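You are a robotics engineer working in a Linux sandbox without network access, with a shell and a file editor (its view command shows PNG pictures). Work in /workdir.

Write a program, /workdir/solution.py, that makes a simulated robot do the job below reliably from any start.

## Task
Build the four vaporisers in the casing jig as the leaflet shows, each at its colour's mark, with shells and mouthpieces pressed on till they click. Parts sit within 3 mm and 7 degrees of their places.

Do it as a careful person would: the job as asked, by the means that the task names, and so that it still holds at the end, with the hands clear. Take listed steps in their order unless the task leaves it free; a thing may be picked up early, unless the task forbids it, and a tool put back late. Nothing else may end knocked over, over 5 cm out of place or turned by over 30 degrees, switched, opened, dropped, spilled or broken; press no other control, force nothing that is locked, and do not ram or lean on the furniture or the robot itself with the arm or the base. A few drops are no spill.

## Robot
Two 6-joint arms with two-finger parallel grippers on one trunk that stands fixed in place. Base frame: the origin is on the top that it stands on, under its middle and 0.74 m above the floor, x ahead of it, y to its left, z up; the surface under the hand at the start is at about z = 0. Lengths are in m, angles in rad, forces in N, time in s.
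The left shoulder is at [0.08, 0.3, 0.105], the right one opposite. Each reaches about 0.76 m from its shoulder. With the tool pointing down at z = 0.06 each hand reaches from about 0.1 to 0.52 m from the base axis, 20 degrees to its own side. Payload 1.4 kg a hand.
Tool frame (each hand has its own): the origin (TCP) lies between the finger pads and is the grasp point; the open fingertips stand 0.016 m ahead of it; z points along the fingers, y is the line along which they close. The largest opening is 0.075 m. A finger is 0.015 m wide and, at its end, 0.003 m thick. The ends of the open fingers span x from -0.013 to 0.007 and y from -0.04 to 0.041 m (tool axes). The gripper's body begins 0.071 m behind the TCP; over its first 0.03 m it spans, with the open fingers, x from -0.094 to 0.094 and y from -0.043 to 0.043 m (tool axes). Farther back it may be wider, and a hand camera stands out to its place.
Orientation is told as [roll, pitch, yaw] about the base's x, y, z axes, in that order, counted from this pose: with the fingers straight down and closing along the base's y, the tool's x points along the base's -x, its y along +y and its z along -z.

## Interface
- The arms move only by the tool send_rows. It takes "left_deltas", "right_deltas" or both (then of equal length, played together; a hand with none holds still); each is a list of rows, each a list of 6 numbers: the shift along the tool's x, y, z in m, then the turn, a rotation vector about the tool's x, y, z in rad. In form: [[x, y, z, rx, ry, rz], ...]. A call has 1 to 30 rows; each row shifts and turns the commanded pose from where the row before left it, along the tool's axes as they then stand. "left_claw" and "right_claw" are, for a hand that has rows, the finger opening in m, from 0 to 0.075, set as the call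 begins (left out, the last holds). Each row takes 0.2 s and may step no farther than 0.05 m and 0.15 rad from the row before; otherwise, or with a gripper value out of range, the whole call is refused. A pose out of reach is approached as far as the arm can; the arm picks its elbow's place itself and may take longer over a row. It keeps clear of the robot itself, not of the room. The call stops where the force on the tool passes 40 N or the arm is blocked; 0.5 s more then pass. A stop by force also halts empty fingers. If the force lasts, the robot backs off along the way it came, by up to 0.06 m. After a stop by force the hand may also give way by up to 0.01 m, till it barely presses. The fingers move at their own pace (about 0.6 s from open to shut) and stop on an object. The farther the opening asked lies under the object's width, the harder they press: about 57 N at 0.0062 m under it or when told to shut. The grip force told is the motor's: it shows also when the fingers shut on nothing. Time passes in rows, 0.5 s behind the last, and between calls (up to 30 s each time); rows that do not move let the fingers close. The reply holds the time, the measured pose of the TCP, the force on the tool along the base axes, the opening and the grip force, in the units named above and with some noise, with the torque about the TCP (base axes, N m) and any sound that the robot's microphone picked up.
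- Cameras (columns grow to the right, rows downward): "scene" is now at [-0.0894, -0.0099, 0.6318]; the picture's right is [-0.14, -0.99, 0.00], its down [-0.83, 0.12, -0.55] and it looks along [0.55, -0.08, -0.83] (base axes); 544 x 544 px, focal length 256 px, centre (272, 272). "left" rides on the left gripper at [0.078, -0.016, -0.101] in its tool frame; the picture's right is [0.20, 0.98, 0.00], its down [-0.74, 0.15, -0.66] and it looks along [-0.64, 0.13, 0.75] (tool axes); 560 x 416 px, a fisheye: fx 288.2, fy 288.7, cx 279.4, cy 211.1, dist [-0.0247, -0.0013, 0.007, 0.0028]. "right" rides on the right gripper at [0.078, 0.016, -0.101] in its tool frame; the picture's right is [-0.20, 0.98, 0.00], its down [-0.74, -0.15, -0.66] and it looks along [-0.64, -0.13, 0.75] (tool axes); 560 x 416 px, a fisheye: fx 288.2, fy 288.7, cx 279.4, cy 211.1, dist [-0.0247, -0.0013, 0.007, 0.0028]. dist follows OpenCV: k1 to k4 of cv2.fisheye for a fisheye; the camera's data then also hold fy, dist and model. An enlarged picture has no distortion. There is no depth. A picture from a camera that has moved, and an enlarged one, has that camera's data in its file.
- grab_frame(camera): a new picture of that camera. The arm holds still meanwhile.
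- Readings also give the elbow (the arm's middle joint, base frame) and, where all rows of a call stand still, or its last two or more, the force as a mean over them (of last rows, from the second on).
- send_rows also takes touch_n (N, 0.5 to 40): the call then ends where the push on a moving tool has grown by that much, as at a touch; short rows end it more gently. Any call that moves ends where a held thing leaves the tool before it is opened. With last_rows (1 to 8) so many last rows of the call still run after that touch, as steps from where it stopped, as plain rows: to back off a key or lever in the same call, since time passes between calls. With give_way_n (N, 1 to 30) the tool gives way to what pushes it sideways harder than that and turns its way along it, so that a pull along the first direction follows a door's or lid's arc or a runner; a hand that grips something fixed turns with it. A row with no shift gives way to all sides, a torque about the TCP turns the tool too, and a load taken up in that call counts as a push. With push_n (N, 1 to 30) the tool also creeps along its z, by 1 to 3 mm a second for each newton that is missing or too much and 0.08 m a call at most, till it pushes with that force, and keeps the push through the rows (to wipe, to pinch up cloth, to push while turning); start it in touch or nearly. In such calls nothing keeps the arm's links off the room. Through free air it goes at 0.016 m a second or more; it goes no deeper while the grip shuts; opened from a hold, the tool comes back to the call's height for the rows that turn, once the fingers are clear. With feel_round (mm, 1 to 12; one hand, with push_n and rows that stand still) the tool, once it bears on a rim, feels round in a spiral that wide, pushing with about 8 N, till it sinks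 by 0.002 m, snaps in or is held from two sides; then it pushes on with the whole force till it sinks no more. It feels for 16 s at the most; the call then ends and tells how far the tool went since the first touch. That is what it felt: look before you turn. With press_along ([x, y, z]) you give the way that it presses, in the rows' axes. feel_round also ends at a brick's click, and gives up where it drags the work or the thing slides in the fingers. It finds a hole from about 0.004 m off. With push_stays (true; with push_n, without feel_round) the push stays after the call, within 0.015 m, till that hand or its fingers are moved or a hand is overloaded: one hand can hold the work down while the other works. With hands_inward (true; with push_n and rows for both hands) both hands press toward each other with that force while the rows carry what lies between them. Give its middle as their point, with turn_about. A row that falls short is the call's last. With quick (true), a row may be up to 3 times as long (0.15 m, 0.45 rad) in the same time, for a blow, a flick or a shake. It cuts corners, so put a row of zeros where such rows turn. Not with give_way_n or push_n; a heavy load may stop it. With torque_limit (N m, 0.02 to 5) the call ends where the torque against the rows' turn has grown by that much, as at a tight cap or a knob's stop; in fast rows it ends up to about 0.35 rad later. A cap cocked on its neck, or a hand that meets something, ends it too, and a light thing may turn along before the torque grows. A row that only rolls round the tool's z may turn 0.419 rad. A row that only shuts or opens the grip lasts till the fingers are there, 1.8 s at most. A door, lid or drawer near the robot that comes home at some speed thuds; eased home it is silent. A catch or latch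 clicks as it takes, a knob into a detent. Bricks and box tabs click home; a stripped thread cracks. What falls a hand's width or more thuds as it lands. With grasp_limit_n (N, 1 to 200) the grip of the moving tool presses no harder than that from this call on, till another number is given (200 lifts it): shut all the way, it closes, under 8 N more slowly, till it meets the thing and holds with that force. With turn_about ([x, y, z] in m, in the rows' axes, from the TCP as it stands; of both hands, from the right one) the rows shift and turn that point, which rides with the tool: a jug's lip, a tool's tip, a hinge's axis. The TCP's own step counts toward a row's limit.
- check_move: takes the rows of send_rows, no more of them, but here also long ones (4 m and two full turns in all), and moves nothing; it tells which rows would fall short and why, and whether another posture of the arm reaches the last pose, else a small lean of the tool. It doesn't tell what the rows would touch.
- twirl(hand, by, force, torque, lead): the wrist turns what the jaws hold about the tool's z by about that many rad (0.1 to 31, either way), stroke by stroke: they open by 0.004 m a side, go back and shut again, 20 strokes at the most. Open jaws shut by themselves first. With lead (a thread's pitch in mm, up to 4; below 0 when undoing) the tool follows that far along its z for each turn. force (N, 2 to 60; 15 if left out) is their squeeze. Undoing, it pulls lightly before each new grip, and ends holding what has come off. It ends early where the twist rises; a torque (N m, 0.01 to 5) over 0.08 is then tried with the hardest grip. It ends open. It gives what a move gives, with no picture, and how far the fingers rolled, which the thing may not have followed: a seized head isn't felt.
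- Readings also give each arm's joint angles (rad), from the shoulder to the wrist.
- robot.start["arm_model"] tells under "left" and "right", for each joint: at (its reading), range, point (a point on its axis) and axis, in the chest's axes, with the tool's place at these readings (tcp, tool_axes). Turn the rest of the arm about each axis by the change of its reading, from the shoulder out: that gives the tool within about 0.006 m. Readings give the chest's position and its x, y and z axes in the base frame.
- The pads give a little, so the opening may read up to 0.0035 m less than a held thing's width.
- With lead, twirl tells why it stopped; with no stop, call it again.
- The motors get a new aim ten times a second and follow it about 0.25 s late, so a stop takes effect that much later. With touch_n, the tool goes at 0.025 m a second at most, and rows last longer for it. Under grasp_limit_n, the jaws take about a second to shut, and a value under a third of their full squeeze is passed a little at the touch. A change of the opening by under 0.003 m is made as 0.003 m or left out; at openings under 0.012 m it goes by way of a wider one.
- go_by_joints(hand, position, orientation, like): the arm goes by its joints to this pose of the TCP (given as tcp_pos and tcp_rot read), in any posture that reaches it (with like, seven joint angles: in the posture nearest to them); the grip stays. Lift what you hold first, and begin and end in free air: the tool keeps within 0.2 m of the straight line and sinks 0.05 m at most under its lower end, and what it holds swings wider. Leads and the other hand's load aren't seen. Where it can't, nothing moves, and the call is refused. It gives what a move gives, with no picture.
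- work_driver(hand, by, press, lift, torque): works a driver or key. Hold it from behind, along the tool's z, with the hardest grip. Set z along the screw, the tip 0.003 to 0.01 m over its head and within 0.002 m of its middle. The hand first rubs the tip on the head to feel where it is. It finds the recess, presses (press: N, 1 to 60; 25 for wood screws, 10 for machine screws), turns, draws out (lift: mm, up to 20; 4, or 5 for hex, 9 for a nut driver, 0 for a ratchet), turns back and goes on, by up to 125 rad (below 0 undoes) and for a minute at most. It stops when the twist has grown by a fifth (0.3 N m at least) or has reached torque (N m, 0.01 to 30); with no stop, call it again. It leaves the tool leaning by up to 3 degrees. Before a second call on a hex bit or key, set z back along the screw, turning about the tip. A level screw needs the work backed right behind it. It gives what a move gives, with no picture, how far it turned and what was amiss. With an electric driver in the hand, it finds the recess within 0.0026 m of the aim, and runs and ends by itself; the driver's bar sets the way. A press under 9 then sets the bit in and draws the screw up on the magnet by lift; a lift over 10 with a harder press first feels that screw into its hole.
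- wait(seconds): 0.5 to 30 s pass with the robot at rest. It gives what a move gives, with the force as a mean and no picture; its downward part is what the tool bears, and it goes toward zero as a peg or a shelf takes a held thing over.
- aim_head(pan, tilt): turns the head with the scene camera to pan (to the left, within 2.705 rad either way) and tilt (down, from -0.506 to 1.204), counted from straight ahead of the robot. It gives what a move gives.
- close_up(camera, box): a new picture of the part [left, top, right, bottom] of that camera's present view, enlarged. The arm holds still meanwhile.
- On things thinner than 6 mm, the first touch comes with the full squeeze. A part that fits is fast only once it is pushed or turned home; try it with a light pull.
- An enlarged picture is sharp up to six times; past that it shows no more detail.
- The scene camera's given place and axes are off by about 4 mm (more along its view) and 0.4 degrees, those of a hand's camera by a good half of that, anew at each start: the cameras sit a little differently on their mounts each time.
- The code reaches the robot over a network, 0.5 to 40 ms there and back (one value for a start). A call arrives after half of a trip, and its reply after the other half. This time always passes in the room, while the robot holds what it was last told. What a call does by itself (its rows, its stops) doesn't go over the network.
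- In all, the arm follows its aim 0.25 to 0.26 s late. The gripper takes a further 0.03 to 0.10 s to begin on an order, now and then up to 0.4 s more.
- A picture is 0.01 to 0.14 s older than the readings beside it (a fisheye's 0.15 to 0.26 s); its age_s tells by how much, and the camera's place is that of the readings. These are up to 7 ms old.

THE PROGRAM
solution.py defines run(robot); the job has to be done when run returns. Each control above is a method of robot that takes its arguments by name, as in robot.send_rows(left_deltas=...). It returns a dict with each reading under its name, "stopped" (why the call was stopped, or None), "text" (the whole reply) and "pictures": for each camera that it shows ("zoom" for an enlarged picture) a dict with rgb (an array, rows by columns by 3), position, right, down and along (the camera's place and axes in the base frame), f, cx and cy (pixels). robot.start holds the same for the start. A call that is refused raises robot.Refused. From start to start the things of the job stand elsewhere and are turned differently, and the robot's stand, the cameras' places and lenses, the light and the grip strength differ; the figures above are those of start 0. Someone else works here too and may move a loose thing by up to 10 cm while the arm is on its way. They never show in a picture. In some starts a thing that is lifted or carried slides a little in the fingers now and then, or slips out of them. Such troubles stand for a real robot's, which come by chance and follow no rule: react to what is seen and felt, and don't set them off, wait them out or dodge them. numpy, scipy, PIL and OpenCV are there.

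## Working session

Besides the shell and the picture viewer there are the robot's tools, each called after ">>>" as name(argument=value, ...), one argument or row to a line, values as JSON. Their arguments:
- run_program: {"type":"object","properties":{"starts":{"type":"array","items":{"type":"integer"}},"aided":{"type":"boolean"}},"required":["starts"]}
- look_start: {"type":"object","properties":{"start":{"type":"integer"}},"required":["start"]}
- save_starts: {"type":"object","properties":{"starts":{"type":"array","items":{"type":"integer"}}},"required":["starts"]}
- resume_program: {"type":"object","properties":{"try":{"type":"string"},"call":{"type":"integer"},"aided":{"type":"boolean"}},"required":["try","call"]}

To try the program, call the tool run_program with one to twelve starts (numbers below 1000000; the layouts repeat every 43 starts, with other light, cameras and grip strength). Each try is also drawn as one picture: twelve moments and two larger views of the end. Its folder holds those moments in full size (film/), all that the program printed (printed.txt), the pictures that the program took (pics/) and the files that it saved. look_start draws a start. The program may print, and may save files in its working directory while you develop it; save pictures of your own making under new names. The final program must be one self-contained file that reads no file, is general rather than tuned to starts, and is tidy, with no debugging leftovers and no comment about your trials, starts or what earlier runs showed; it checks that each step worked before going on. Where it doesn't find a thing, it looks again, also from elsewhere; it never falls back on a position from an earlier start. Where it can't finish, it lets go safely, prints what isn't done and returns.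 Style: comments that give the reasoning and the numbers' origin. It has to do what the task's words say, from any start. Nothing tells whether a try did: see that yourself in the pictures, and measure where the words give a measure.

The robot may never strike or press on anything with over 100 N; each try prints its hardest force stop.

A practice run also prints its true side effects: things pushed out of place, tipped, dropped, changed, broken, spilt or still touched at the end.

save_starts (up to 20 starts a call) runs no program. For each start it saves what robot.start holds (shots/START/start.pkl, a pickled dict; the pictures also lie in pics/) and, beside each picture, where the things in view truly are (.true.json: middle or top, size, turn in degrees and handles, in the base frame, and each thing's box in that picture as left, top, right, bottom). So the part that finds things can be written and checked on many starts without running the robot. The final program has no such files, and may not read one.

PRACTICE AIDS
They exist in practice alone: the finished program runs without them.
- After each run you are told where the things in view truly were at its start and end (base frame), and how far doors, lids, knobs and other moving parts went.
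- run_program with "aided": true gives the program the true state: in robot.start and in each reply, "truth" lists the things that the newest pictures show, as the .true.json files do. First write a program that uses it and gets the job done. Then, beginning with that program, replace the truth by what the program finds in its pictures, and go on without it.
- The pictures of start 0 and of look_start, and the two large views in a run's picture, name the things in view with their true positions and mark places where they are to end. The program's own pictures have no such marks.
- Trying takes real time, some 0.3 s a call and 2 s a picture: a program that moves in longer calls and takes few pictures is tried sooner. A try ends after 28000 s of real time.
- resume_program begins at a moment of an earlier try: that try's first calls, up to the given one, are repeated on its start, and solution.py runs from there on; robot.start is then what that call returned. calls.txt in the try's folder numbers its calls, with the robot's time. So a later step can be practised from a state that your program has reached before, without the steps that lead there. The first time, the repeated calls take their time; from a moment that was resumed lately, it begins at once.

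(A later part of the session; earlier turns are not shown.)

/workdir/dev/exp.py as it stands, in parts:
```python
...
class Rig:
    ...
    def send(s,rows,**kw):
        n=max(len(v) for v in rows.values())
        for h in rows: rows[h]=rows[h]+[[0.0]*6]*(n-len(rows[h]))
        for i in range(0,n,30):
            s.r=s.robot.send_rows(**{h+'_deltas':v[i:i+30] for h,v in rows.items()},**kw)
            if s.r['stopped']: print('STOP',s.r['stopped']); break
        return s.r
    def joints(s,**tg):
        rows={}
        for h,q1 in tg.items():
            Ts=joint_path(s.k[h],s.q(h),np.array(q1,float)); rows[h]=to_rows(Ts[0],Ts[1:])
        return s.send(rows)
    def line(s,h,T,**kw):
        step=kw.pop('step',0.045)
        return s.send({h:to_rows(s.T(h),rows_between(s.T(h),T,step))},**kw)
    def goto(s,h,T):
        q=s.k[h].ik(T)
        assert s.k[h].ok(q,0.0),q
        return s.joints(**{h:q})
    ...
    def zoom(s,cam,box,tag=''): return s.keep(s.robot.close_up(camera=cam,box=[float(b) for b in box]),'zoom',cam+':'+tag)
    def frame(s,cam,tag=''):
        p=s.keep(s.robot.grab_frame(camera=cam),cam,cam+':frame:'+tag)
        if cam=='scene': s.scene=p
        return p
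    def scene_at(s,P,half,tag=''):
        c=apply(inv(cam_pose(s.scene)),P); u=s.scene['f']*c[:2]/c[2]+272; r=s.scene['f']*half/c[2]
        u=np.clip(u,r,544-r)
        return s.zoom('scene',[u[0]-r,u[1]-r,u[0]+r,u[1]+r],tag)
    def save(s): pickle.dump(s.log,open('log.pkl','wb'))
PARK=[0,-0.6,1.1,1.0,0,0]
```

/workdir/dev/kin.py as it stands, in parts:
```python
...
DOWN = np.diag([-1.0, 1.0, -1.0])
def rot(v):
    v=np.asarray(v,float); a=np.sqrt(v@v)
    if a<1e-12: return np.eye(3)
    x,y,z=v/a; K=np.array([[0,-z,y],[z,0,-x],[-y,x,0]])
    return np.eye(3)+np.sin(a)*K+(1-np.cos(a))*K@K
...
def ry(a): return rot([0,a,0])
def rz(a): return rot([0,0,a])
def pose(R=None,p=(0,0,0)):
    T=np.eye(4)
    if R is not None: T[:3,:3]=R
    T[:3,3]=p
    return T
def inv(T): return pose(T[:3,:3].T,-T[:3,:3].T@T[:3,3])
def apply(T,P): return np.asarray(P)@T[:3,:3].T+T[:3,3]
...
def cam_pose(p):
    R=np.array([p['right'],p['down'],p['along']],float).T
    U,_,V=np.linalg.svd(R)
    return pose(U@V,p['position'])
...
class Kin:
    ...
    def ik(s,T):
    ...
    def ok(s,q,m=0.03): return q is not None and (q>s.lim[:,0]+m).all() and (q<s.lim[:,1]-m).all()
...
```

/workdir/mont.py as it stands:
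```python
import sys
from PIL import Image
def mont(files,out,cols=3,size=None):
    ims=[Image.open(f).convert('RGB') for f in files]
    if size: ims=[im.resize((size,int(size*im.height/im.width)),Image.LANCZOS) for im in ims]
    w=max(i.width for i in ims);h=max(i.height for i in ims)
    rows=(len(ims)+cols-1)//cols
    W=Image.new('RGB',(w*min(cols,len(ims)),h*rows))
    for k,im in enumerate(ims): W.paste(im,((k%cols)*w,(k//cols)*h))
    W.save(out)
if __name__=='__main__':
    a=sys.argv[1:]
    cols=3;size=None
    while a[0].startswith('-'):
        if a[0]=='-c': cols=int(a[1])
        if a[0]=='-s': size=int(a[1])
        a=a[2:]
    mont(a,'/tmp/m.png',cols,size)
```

View /tmp/m1.png

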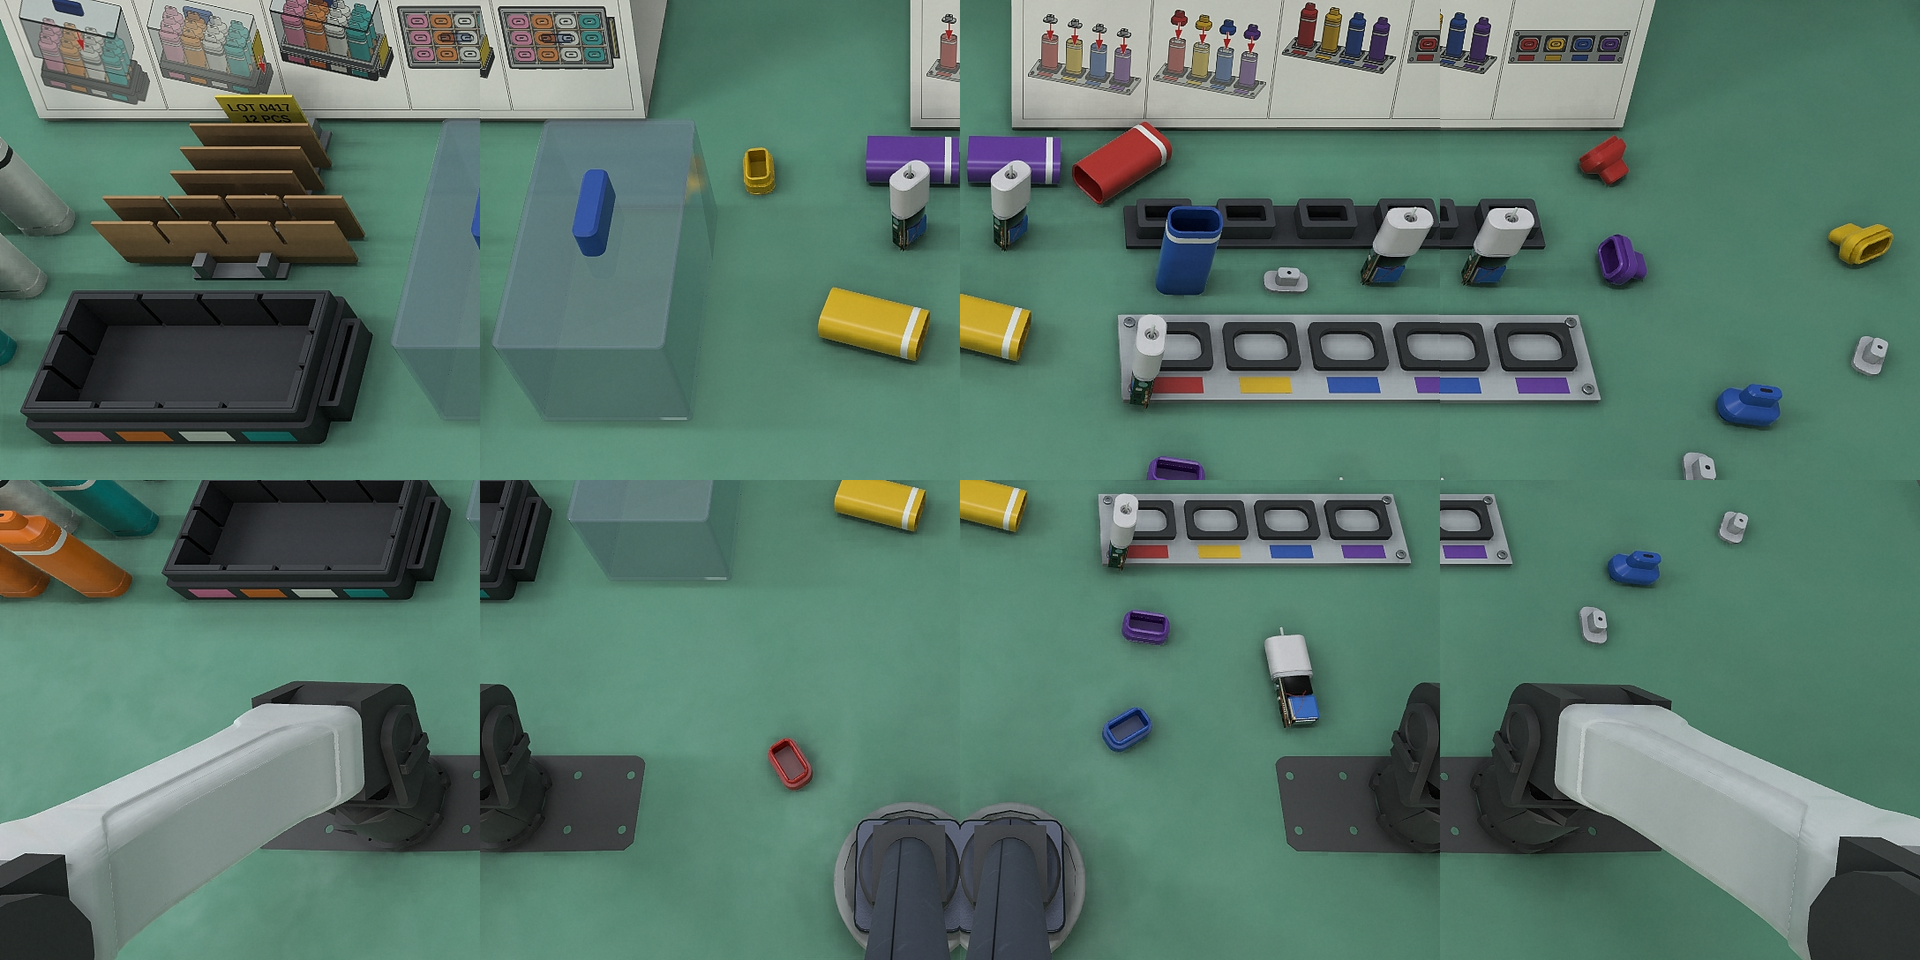

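View /tmp/m.png

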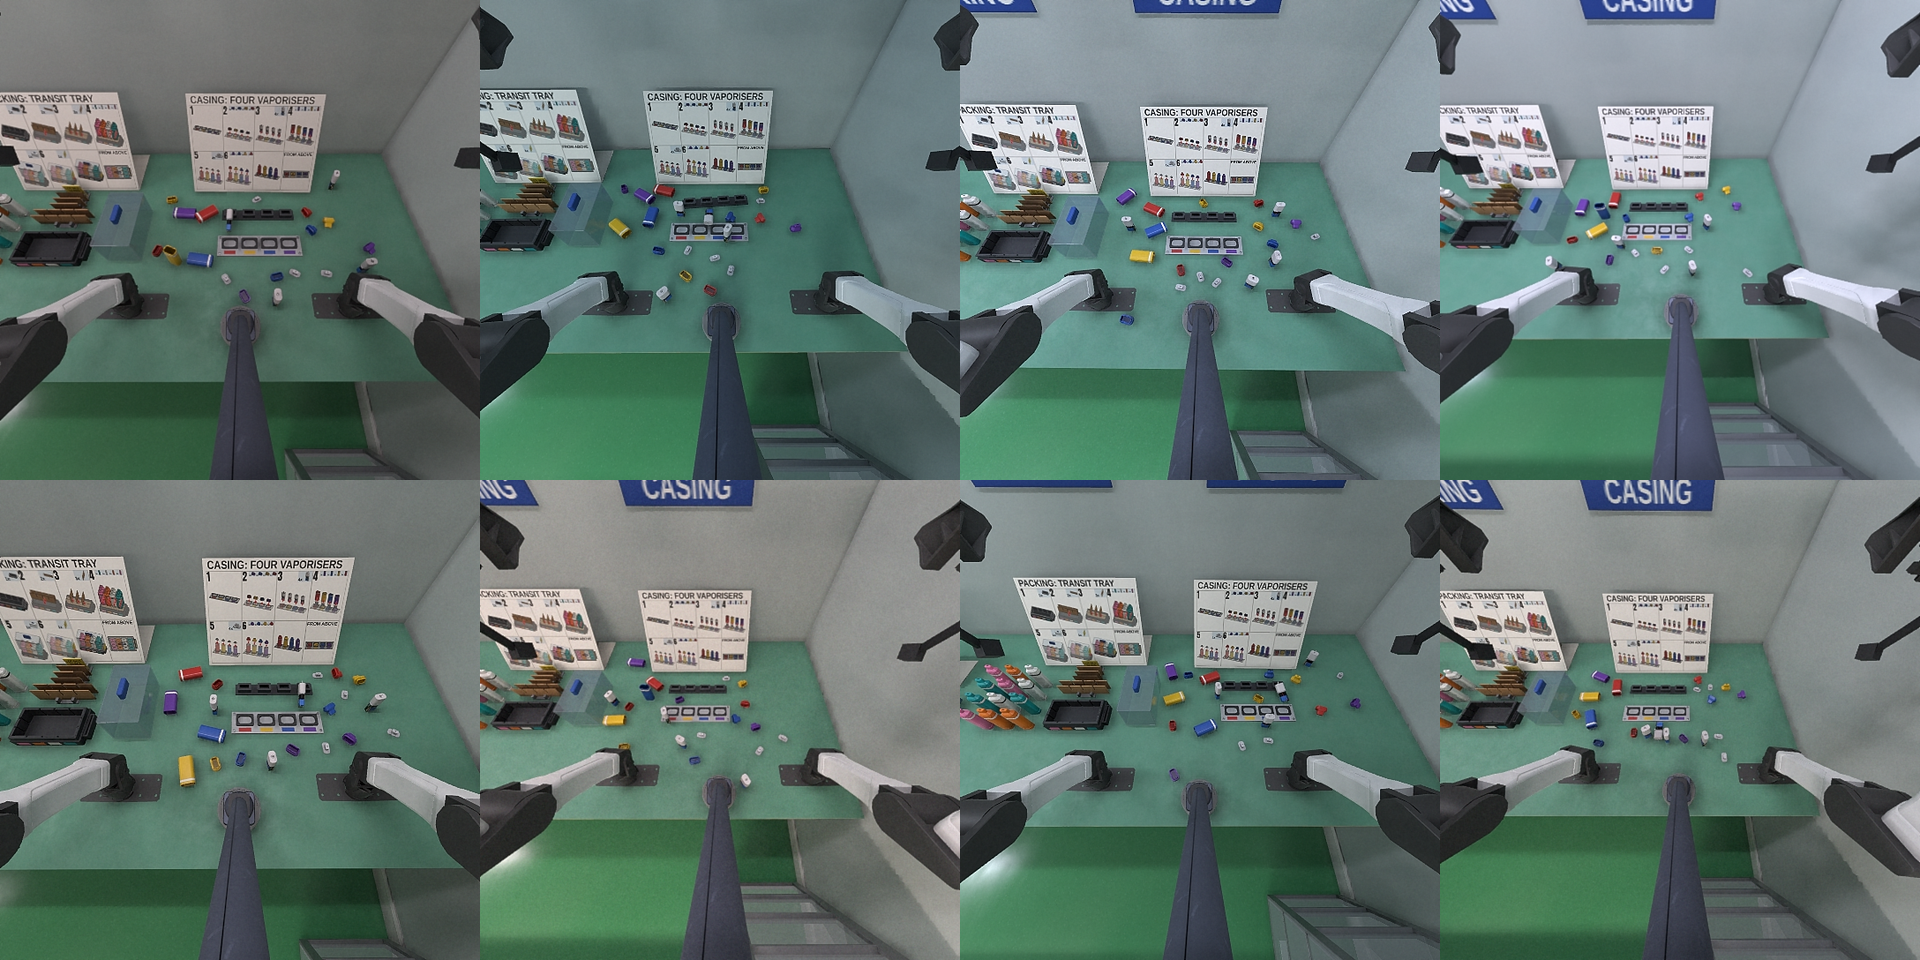

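```bash
cd /workdir; sed -i 's/^PARK=.*/PARK=[0,-0.45,1.3,0.9,0,0]/' dev/exp.py; cat >> dev/exp.py <<'EOF'
def hand_box(g,h,P,half):
    """box in the fisheye round the base point P (by the read pose)"""
    import cv2
    C=g.T(h)@CAM[h]; c=apply(inv(C),P); th=np.arctan2(np.hypot(c[0],c[1]),c[2]); d=c[:2]/np.hypot(c[0],c[1])
    u=np.array([279.4,211.1])+288.2*th*(1-0.0247*th*th)*d; r=288.2*half/np.linalg.norm(c)
    return [max(0,u[0]-r),max(0,u[1]-r),min(560,u[0]+r),min(416,u[1]+r)]
CAM={'left':pose(rot([-0.5999,-0.4887,1.3036]),[0.078,-0.0158,-0.1005]),'right':pose(rot([-0.5158,-0.6331,1.6905]),[0.079,0.016,-0.1001])}
EOF
cat > solution.py <<'EOF'
import sys; sys.path.insert(0,'/workdir/dev')
from exp import *
def run(robot):
    g=Rig(robot)
    g.joints(left=PARK,right=PARK)
    g.r=robot.aim_head(pan=0.0,tilt=0.75); g.frame('scene')
    c=np.array(g.scene['position']); P=np.array([0.26,0.03,0.33])
    v=c-np.array([0.26,-0.02,0.33]); v/=np.linalg.norm(v)
    z=np.array([0,1.0,0]); z=z-v*(v@z); z/=np.linalg.norm(z)
    R=np.array([v,np.cross(z,v),z]).T
    for a in (0,1.57,-1.57,3.14):
        T=pose(R@rz(a),P); q=g.k['right'].ik(T); print(a,q)
        if not g.k['right'].ok(q): continue
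        g.goto('right',T); print(g.r['right_tcp_pos'])
        for w in (0.075,0.024):
            g.send({'right':[[0]*6]*3},right_claw=w)
            g.scene_at(apply(g.T('right'),[0,0,-0.06]),0.125,f'grip{a}_{w}')
            if w<0.05: g.scene_at(apply(g.T('right'),[0,0,-0.02]),0.05,f'tip{a}_{w}')
    g.send({'right':[[0]*6]*3},right_claw=0.075)
    g.joints(right=PARK)
    def look(h,P,yaw,tilt,d=0.05,half=0.035,tag=''):
        T=pose(rz(yaw)@ry(-tilt)@DOWN,P)@pose(None,[0,0,-d])
        q=g.k[h].ik(T)
        if not g.k[h].ok(q): print('no',tag,q); return
        up=pose(None,[0,0,0.03])@T
        g.goto(h,T); g.frame(h,tag); g.zoom(h,hand_box(g,h,P,half),tag)
    look('right',[0.25,-0.2,0.06],0.5,0,0.07,tag='via')
    look('right',[0.33,-0.293,0.01],0.0,0,0.06,tag='ymouth')
    look('right',[0.33,-0.293,0.01],1.5,0,0.06,tag='ymouth')
    look('right',[0.375,-0.23,0.01],0.4,0,0.06,tag='rmouth')
    look('right',[0.332,0.035,0.03],1.2,0.2,0.08,0.055,tag='core')
    look('right',[0.27,-0.03,0.01],0.3,0.0,0.08,0.05,tag='nest')
    look('right',[0.27,-0.03,0.01],1.5,0.0,0.08,0.05,tag='nest')
    look('right',[0.2,-0.1,0.01],1.5,0.0,0.12,0.05,tag='via')
    look('right',[0.142,-0.107,0.01],1.0,0.0,0.11,0.035,tag='bcap')
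    look('right',[0.155,-0.162,0.01],1.0,0.0,0.11,0.03,tag='seal')
    look('right',[0.072,-0.095,0.04],1.57,0.0,0.09,0.055,tag='core')
    look('right',[0.072,-0.095,0.04],3.1,0.0,0.09,0.055,tag='core')
    g.save()
EOF
```

```text
(no output)
```

>>> run_program(
  starts=[0],
  aided=true,
)

```text
start 0: the program ran to its end; ended at 43 s after 53 calls; force stops 0; side effects: none; picture: runs/005_start0/film.png
truly, at the start (base frame, m): red end cap middle [0.228, 0.257, 0.009], turned -19.0 degrees; padded core middle [0.332, 0.035, 0.028], turned -4.0 degrees; top seal middle [0.137, 0.041, 0.007], turned 33.0 degrees; yellow end cap middle [0.429, 0.241, 0.009], turned -80.0 degrees; padded core middle [0.496, -0.335, 0.04], turned 162.0 degrees; top seal middle [0.155, -0.162, 0.007], turned -119.0 degrees; blue end cap middle [0.142, -0.107, 0.009], turned -76.0 degrees; top seal middle [0.435, -0.059, 0.007], turned 117.0 degrees; purple end cap middle [0.085, -0.011, 0.009], turned 29.0 degrees; padded core middle [0.072, -0.095, 0.04], turned -180.0 degrees; top seal middle [0.153, -0.255, 0.007], turned 76.0 degrees; red shell middle [0.366, 0.114, 0.012], turned -145.0 degrees; red mouthpiece middle [0.375, -0.23, 0.01], turned 26.0 degrees; yellow shell middle [0.195, 0.197, 0.037], turned -115.0 degrees; yellow mouthpiece middle [0.33, -0.293, 0.01], turned -97.0 degrees; blue shell middle [0.195, 0.12, 0.012], turned -9.0 degrees
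truly, at the end (base frame, m): red end cap middle [0.228, 0.257, 0.009], turned -19.0 degrees; padded core middle [0.332, 0.035, 0.028], turned -4.0 degrees; top seal middle [0.137, 0.041, 0.007], turned 33.0 degrees; yellow end cap middle [0.429, 0.241, 0.009], turned -80.0 degrees; padded core middle [0.496, -0.335, 0.04], turned 162.0 degrees; top seal middle [0.155, -0.162, 0.007], turned -119.0 degrees; blue end cap middle [0.142, -0.107, 0.009], turned -76.0 degrees; padded core middle [0.163, -0.359, 0.04], turned -82.0 degrees; top seal middle [0.435, -0.059, 0.007], turned 117.0 degrees; purple end cap middle [0.085, -0.011, 0.009], turned 29.0 degrees; padded core middle [0.072, -0.095, 0.04], turned -180.0 degrees; top seal middle [0.153, -0.255, 0.007], turned 76.0 degrees; red shell middle [0.366, 0.114, 0.012], turned -145.0 degrees; red mouthpiece middle [0.375, -0.23, 0.01], turned 26.0 degrees; yellow shell middle [0.195, 0.197, 0.037], turned -115.0 degrees; yellow mouthpiece middle [0.33, -0.293, 0.01], turned -97.0 degrees
0 [ 0.6201 -0.2363  2.2607 -0.4046 -0.9189  2.292 ]
1.57 [ 0.7831 -0.434   2.3981 -0.3525 -0.7561 -2.4103]
-1.57 [ 0.6288 -0.2583  2.0291 -0.1517 -0.9102  0.7227]
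[0.258, 0.0295, 0.3365]
3.14 [ 0.7937 -0.4405  2.1547 -0.103  -0.7455 -0.8397]
[0.262, 0.0296, 0.3252]
```

```bash
cd /workdir; d=$(ls -d runs/*start0 | tail -1); echo $d; z=($(ls $d/pics/*zoom.png)); echo ${#z[@]}; python3 mont.py -c 3 ${z[@]:0:9}; cp /tmp/m.png /tmp/m1.png; python3 mont.py -c 4 -s 480 ${z[@]:9}
```

```text
runs/005_start0
18
```

View /tmp/m1.png

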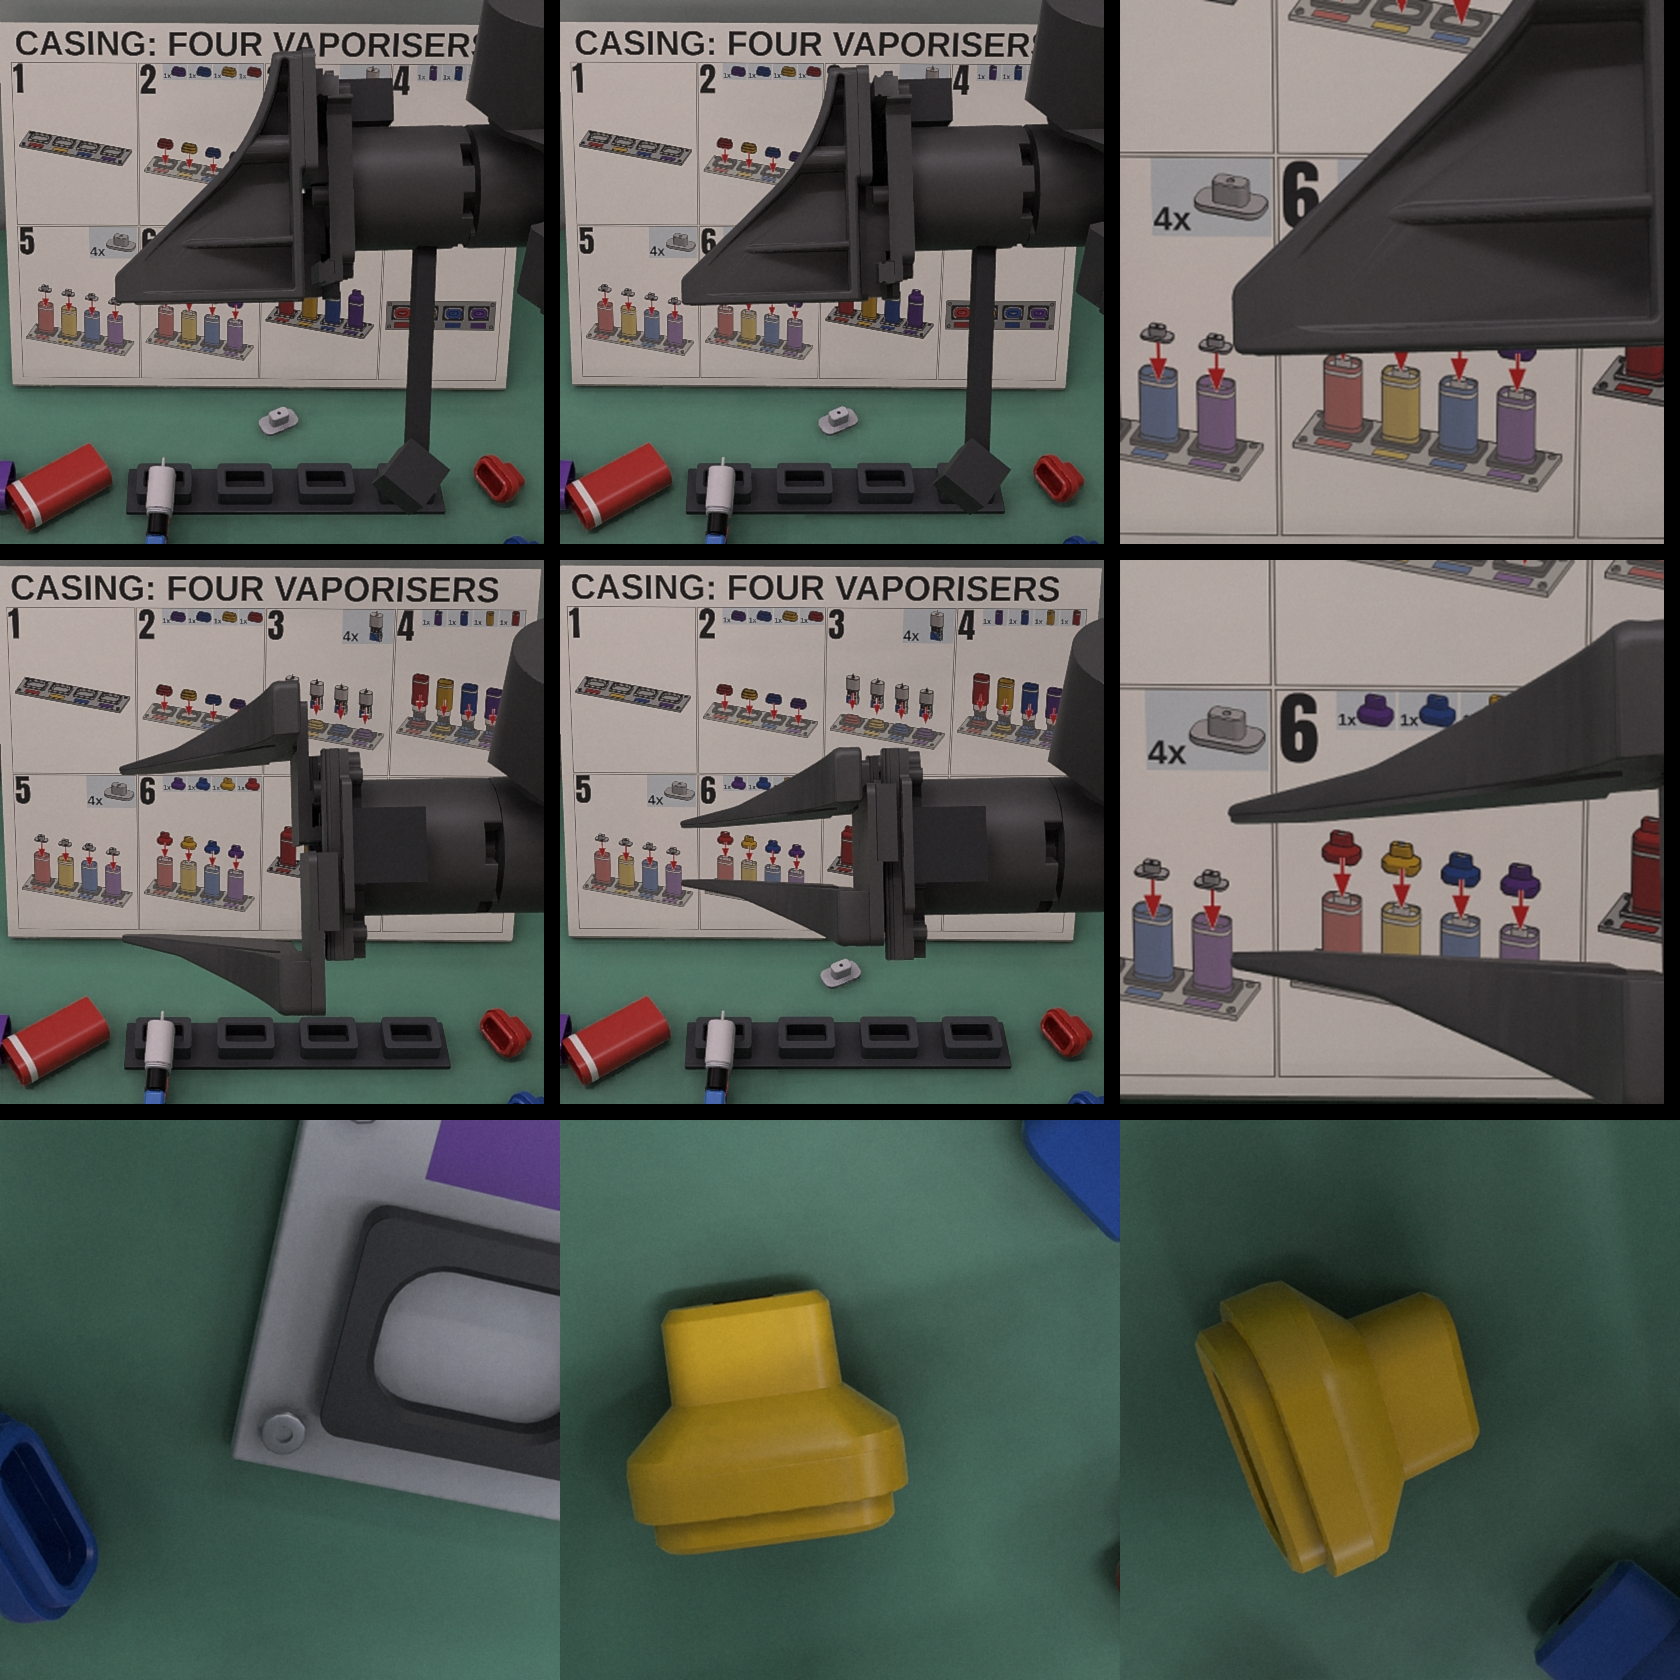

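View /tmp/m.png

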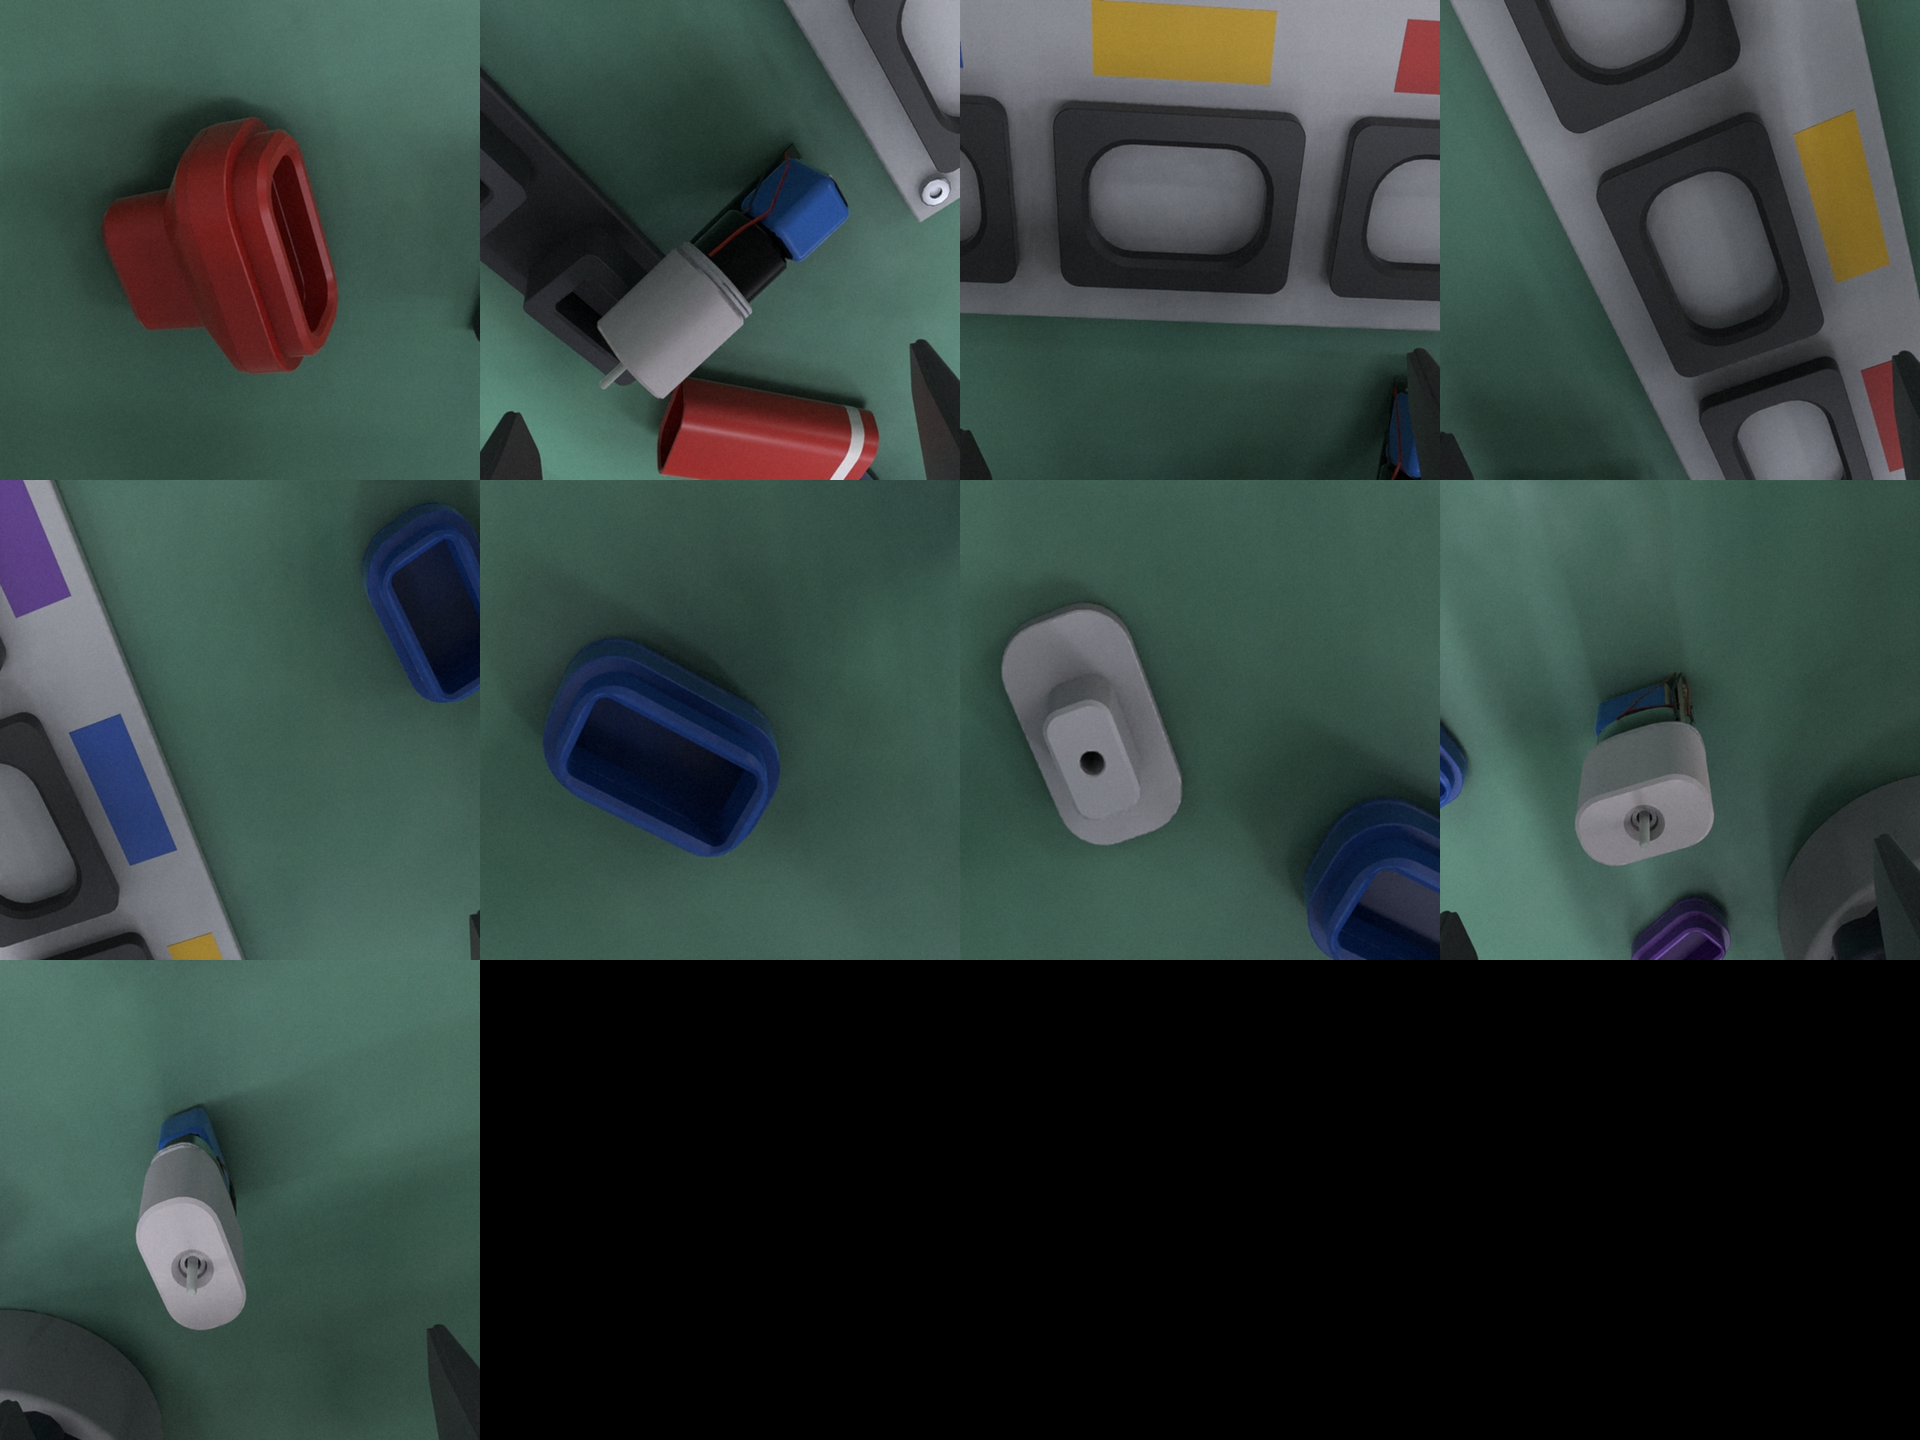

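```bash
cd /workdir
cat > /tmp/t.py <<'EOF'
import sys; sys.path.insert(0,'dev')
from kin import *
import json,cv2
p=json.load(open('runs/001_start0/pics/006_zoom.json')); im=cv2.imread('runs/001_start0/pics/006_zoom.png')
C=inv(cam_pose(p))
def rect(z):
    xs=0.40-np.arange(900)*0.0002; ys=0.09-np.arange(1500)*0.0002
    X,Y=np.meshgrid(xs,ys,indexing='ij'); c=apply(C,np.stack([X,Y,X*0+z],-1))
    u=(p['f']*c[...,0]/c[...,2]+p['cx']-.5).astype('f4'); v=(p['f']*c[...,1]/c[...,2]+p['cy']-.5).astype('f4')
    return cv2.remap(im,u,v,cv2.INTER_CUBIC)
cv2.imwrite('/tmp/m.png',cv2.convertScaleAbs(rect(0.006),alpha=1.6))
EOF
python3 /tmp/t.py
```

```text
(no output)
```

View /tmp/m.png

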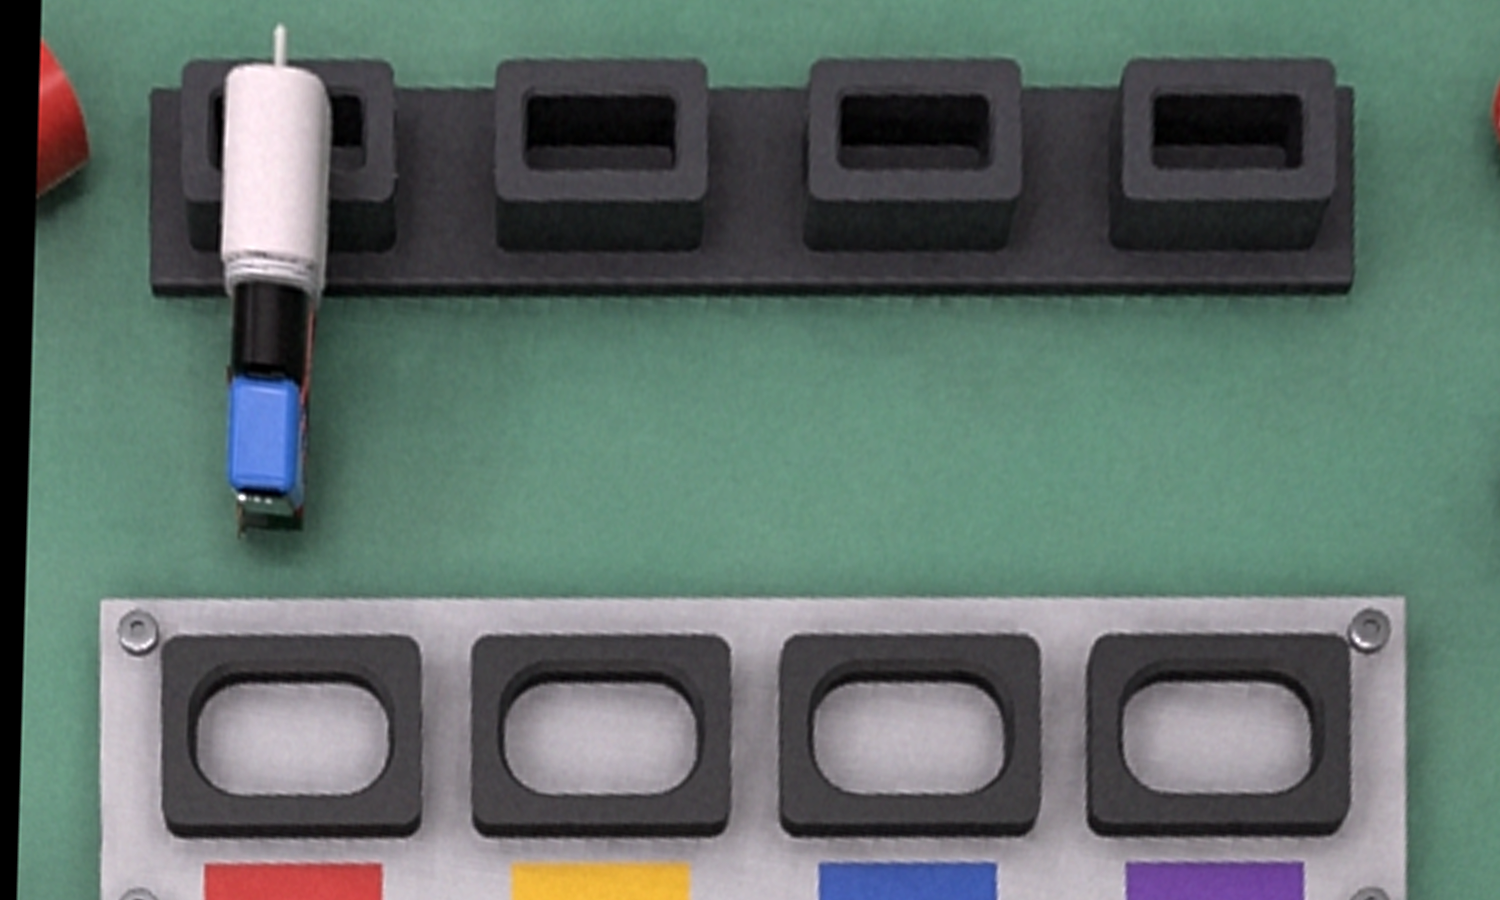

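```bash
cd /workdir; cat > /tmp/t.py <<'EOF'
import sys; sys.path.insert(0,'dev')
from kin import *
import json,cv2,pickle,glob
np.set_printoptions(precision=2,suppress=True,linewidth=200)
def tab(im):
    x=im.reshape(-1,3).astype(float); m=(x[:,1]>1.2*x[:,0])&(x[:,1]>1.03*x[:,2])&(x[:,2]>x[:,0]*1.05)&(x[:,1]>40)
    return np.median(x[m],0),m.mean()
import matplotlib
EOF
python3 -c "import matplotlib" 2>&1 | tail -1
sed -i '/matplotlib/d' /tmp/t.py; cat >> /tmp/t.py <<'EOF'
for s in range(0,20,2):
    st=pickle.load(open(f'shots/{s}/start.pkl','rb'))
    print(s,[ (lambda t:(t[1].round(),np.round([t[0]/t[1],t[2]/t[1]],2).tolist()))(tab(st['pictures'][c]['rgb'])[0]) for c in ('scene','left','right')])
H=np.zeros((600,600,3));N=np.zeros((600,600))
H2=np.zeros((600,600,3));N2=np.zeros((600,600))
for f in glob.glob('runs/004*/log.pkl'):
    L=pickle.load(open(f,'rb'))
    t=tab(L[2]['rgb'])[0]
    for p in (L[2],L[3],L[6],L[7]):
        im=cv2.blur(p['rgb'].astype('f4'),(3,3))[100:]
        x=im.reshape(-1,3)/t*[0.66,1,0.85]
        l=np.log(x+0.04)
        a=l[:,0]-l[:,1];b=l[:,2]-l[:,1]; lum=np.log(x.max(1)+0.04)
        i=np.clip((a*150+250).astype(int),0,599);j=np.clip((300-b*150).astype(int),0,599)
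        np.add.at(H,(j,i),x/x.max(1,keepdims=True));np.add.at(N,(j,i),1)
        j=np.clip((200-lum*150).astype(int),0,599)
        np.add.at(H2,(j,i),x/x.max(1,keepdims=True));np.add.at(N2,(j,i),1)
def mk(H,N,y0):
    o=(H/np.maximum(N,1)[...,None]*np.clip(np.log1p(N)/7,0,1)[...,None]*255).astype('u1')[...,::-1].copy()
    for k in range(-4,6):
        cv2.line(o,(250+75*k,0),(250+75*k,599),(60,60,60) if k else (120,120,120)); cv2.line(o,(0,y0+75*k),(599,y0+75*k),(60,60,60) if k else (120,120,120))
    return o
cv2.imwrite('/tmp/m.png',np.hstack([mk(H,N,300),mk(H2,N2,200)]))
EOF
python3 /tmp/t.py | sed 's/np.float64//g'
```

```text
ModuleNotFoundError: No module named 'matplotlib'
0 [((100.0), [0.71, 0.87]), ((101.0), [0.67, 0.92]), ((108.0), [0.67, 0.88])]
2 [((106.0), [0.65, 0.84]), ((97.0), [0.68, 0.91]), ((116.0), [0.66, 0.88])]
4 [((130.0), [0.6, 0.84]), ((116.0), [0.65, 0.91]), ((113.0), [0.63, 0.91])]
6 [((116.0), [0.69, 0.86]), ((118.0), [0.7, 0.89]), ((115.0), [0.64, 0.91])]
8 [((151.0), [0.66, 0.91]), ((153.0), [0.69, 0.87]), ((161.0), [0.66, 0.86])]
10 [((114.0), [0.57, 0.82]), ((94.0), [0.67, 0.88]), ((132.0), [0.63, 0.89])]
12 [((135.0), [0.59, 0.79]), ((157.0), [0.68, 0.91]), ((126.0), [0.65, 0.9])]
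14 [((127.0), [0.65, 0.76]), ((116.0), [0.74, 0.86]), ((122.0), [0.66, 0.88])]
16 [((125.0), [0.64, 0.94]), ((127.0), [0.65, 0.92]), ((125.0), [0.66, 0.96])]
18 [((98.0), [0.61, 0.79]), ((95.0), [0.67, 0.89]), ((101.0), [0.63, 0.89])]
```

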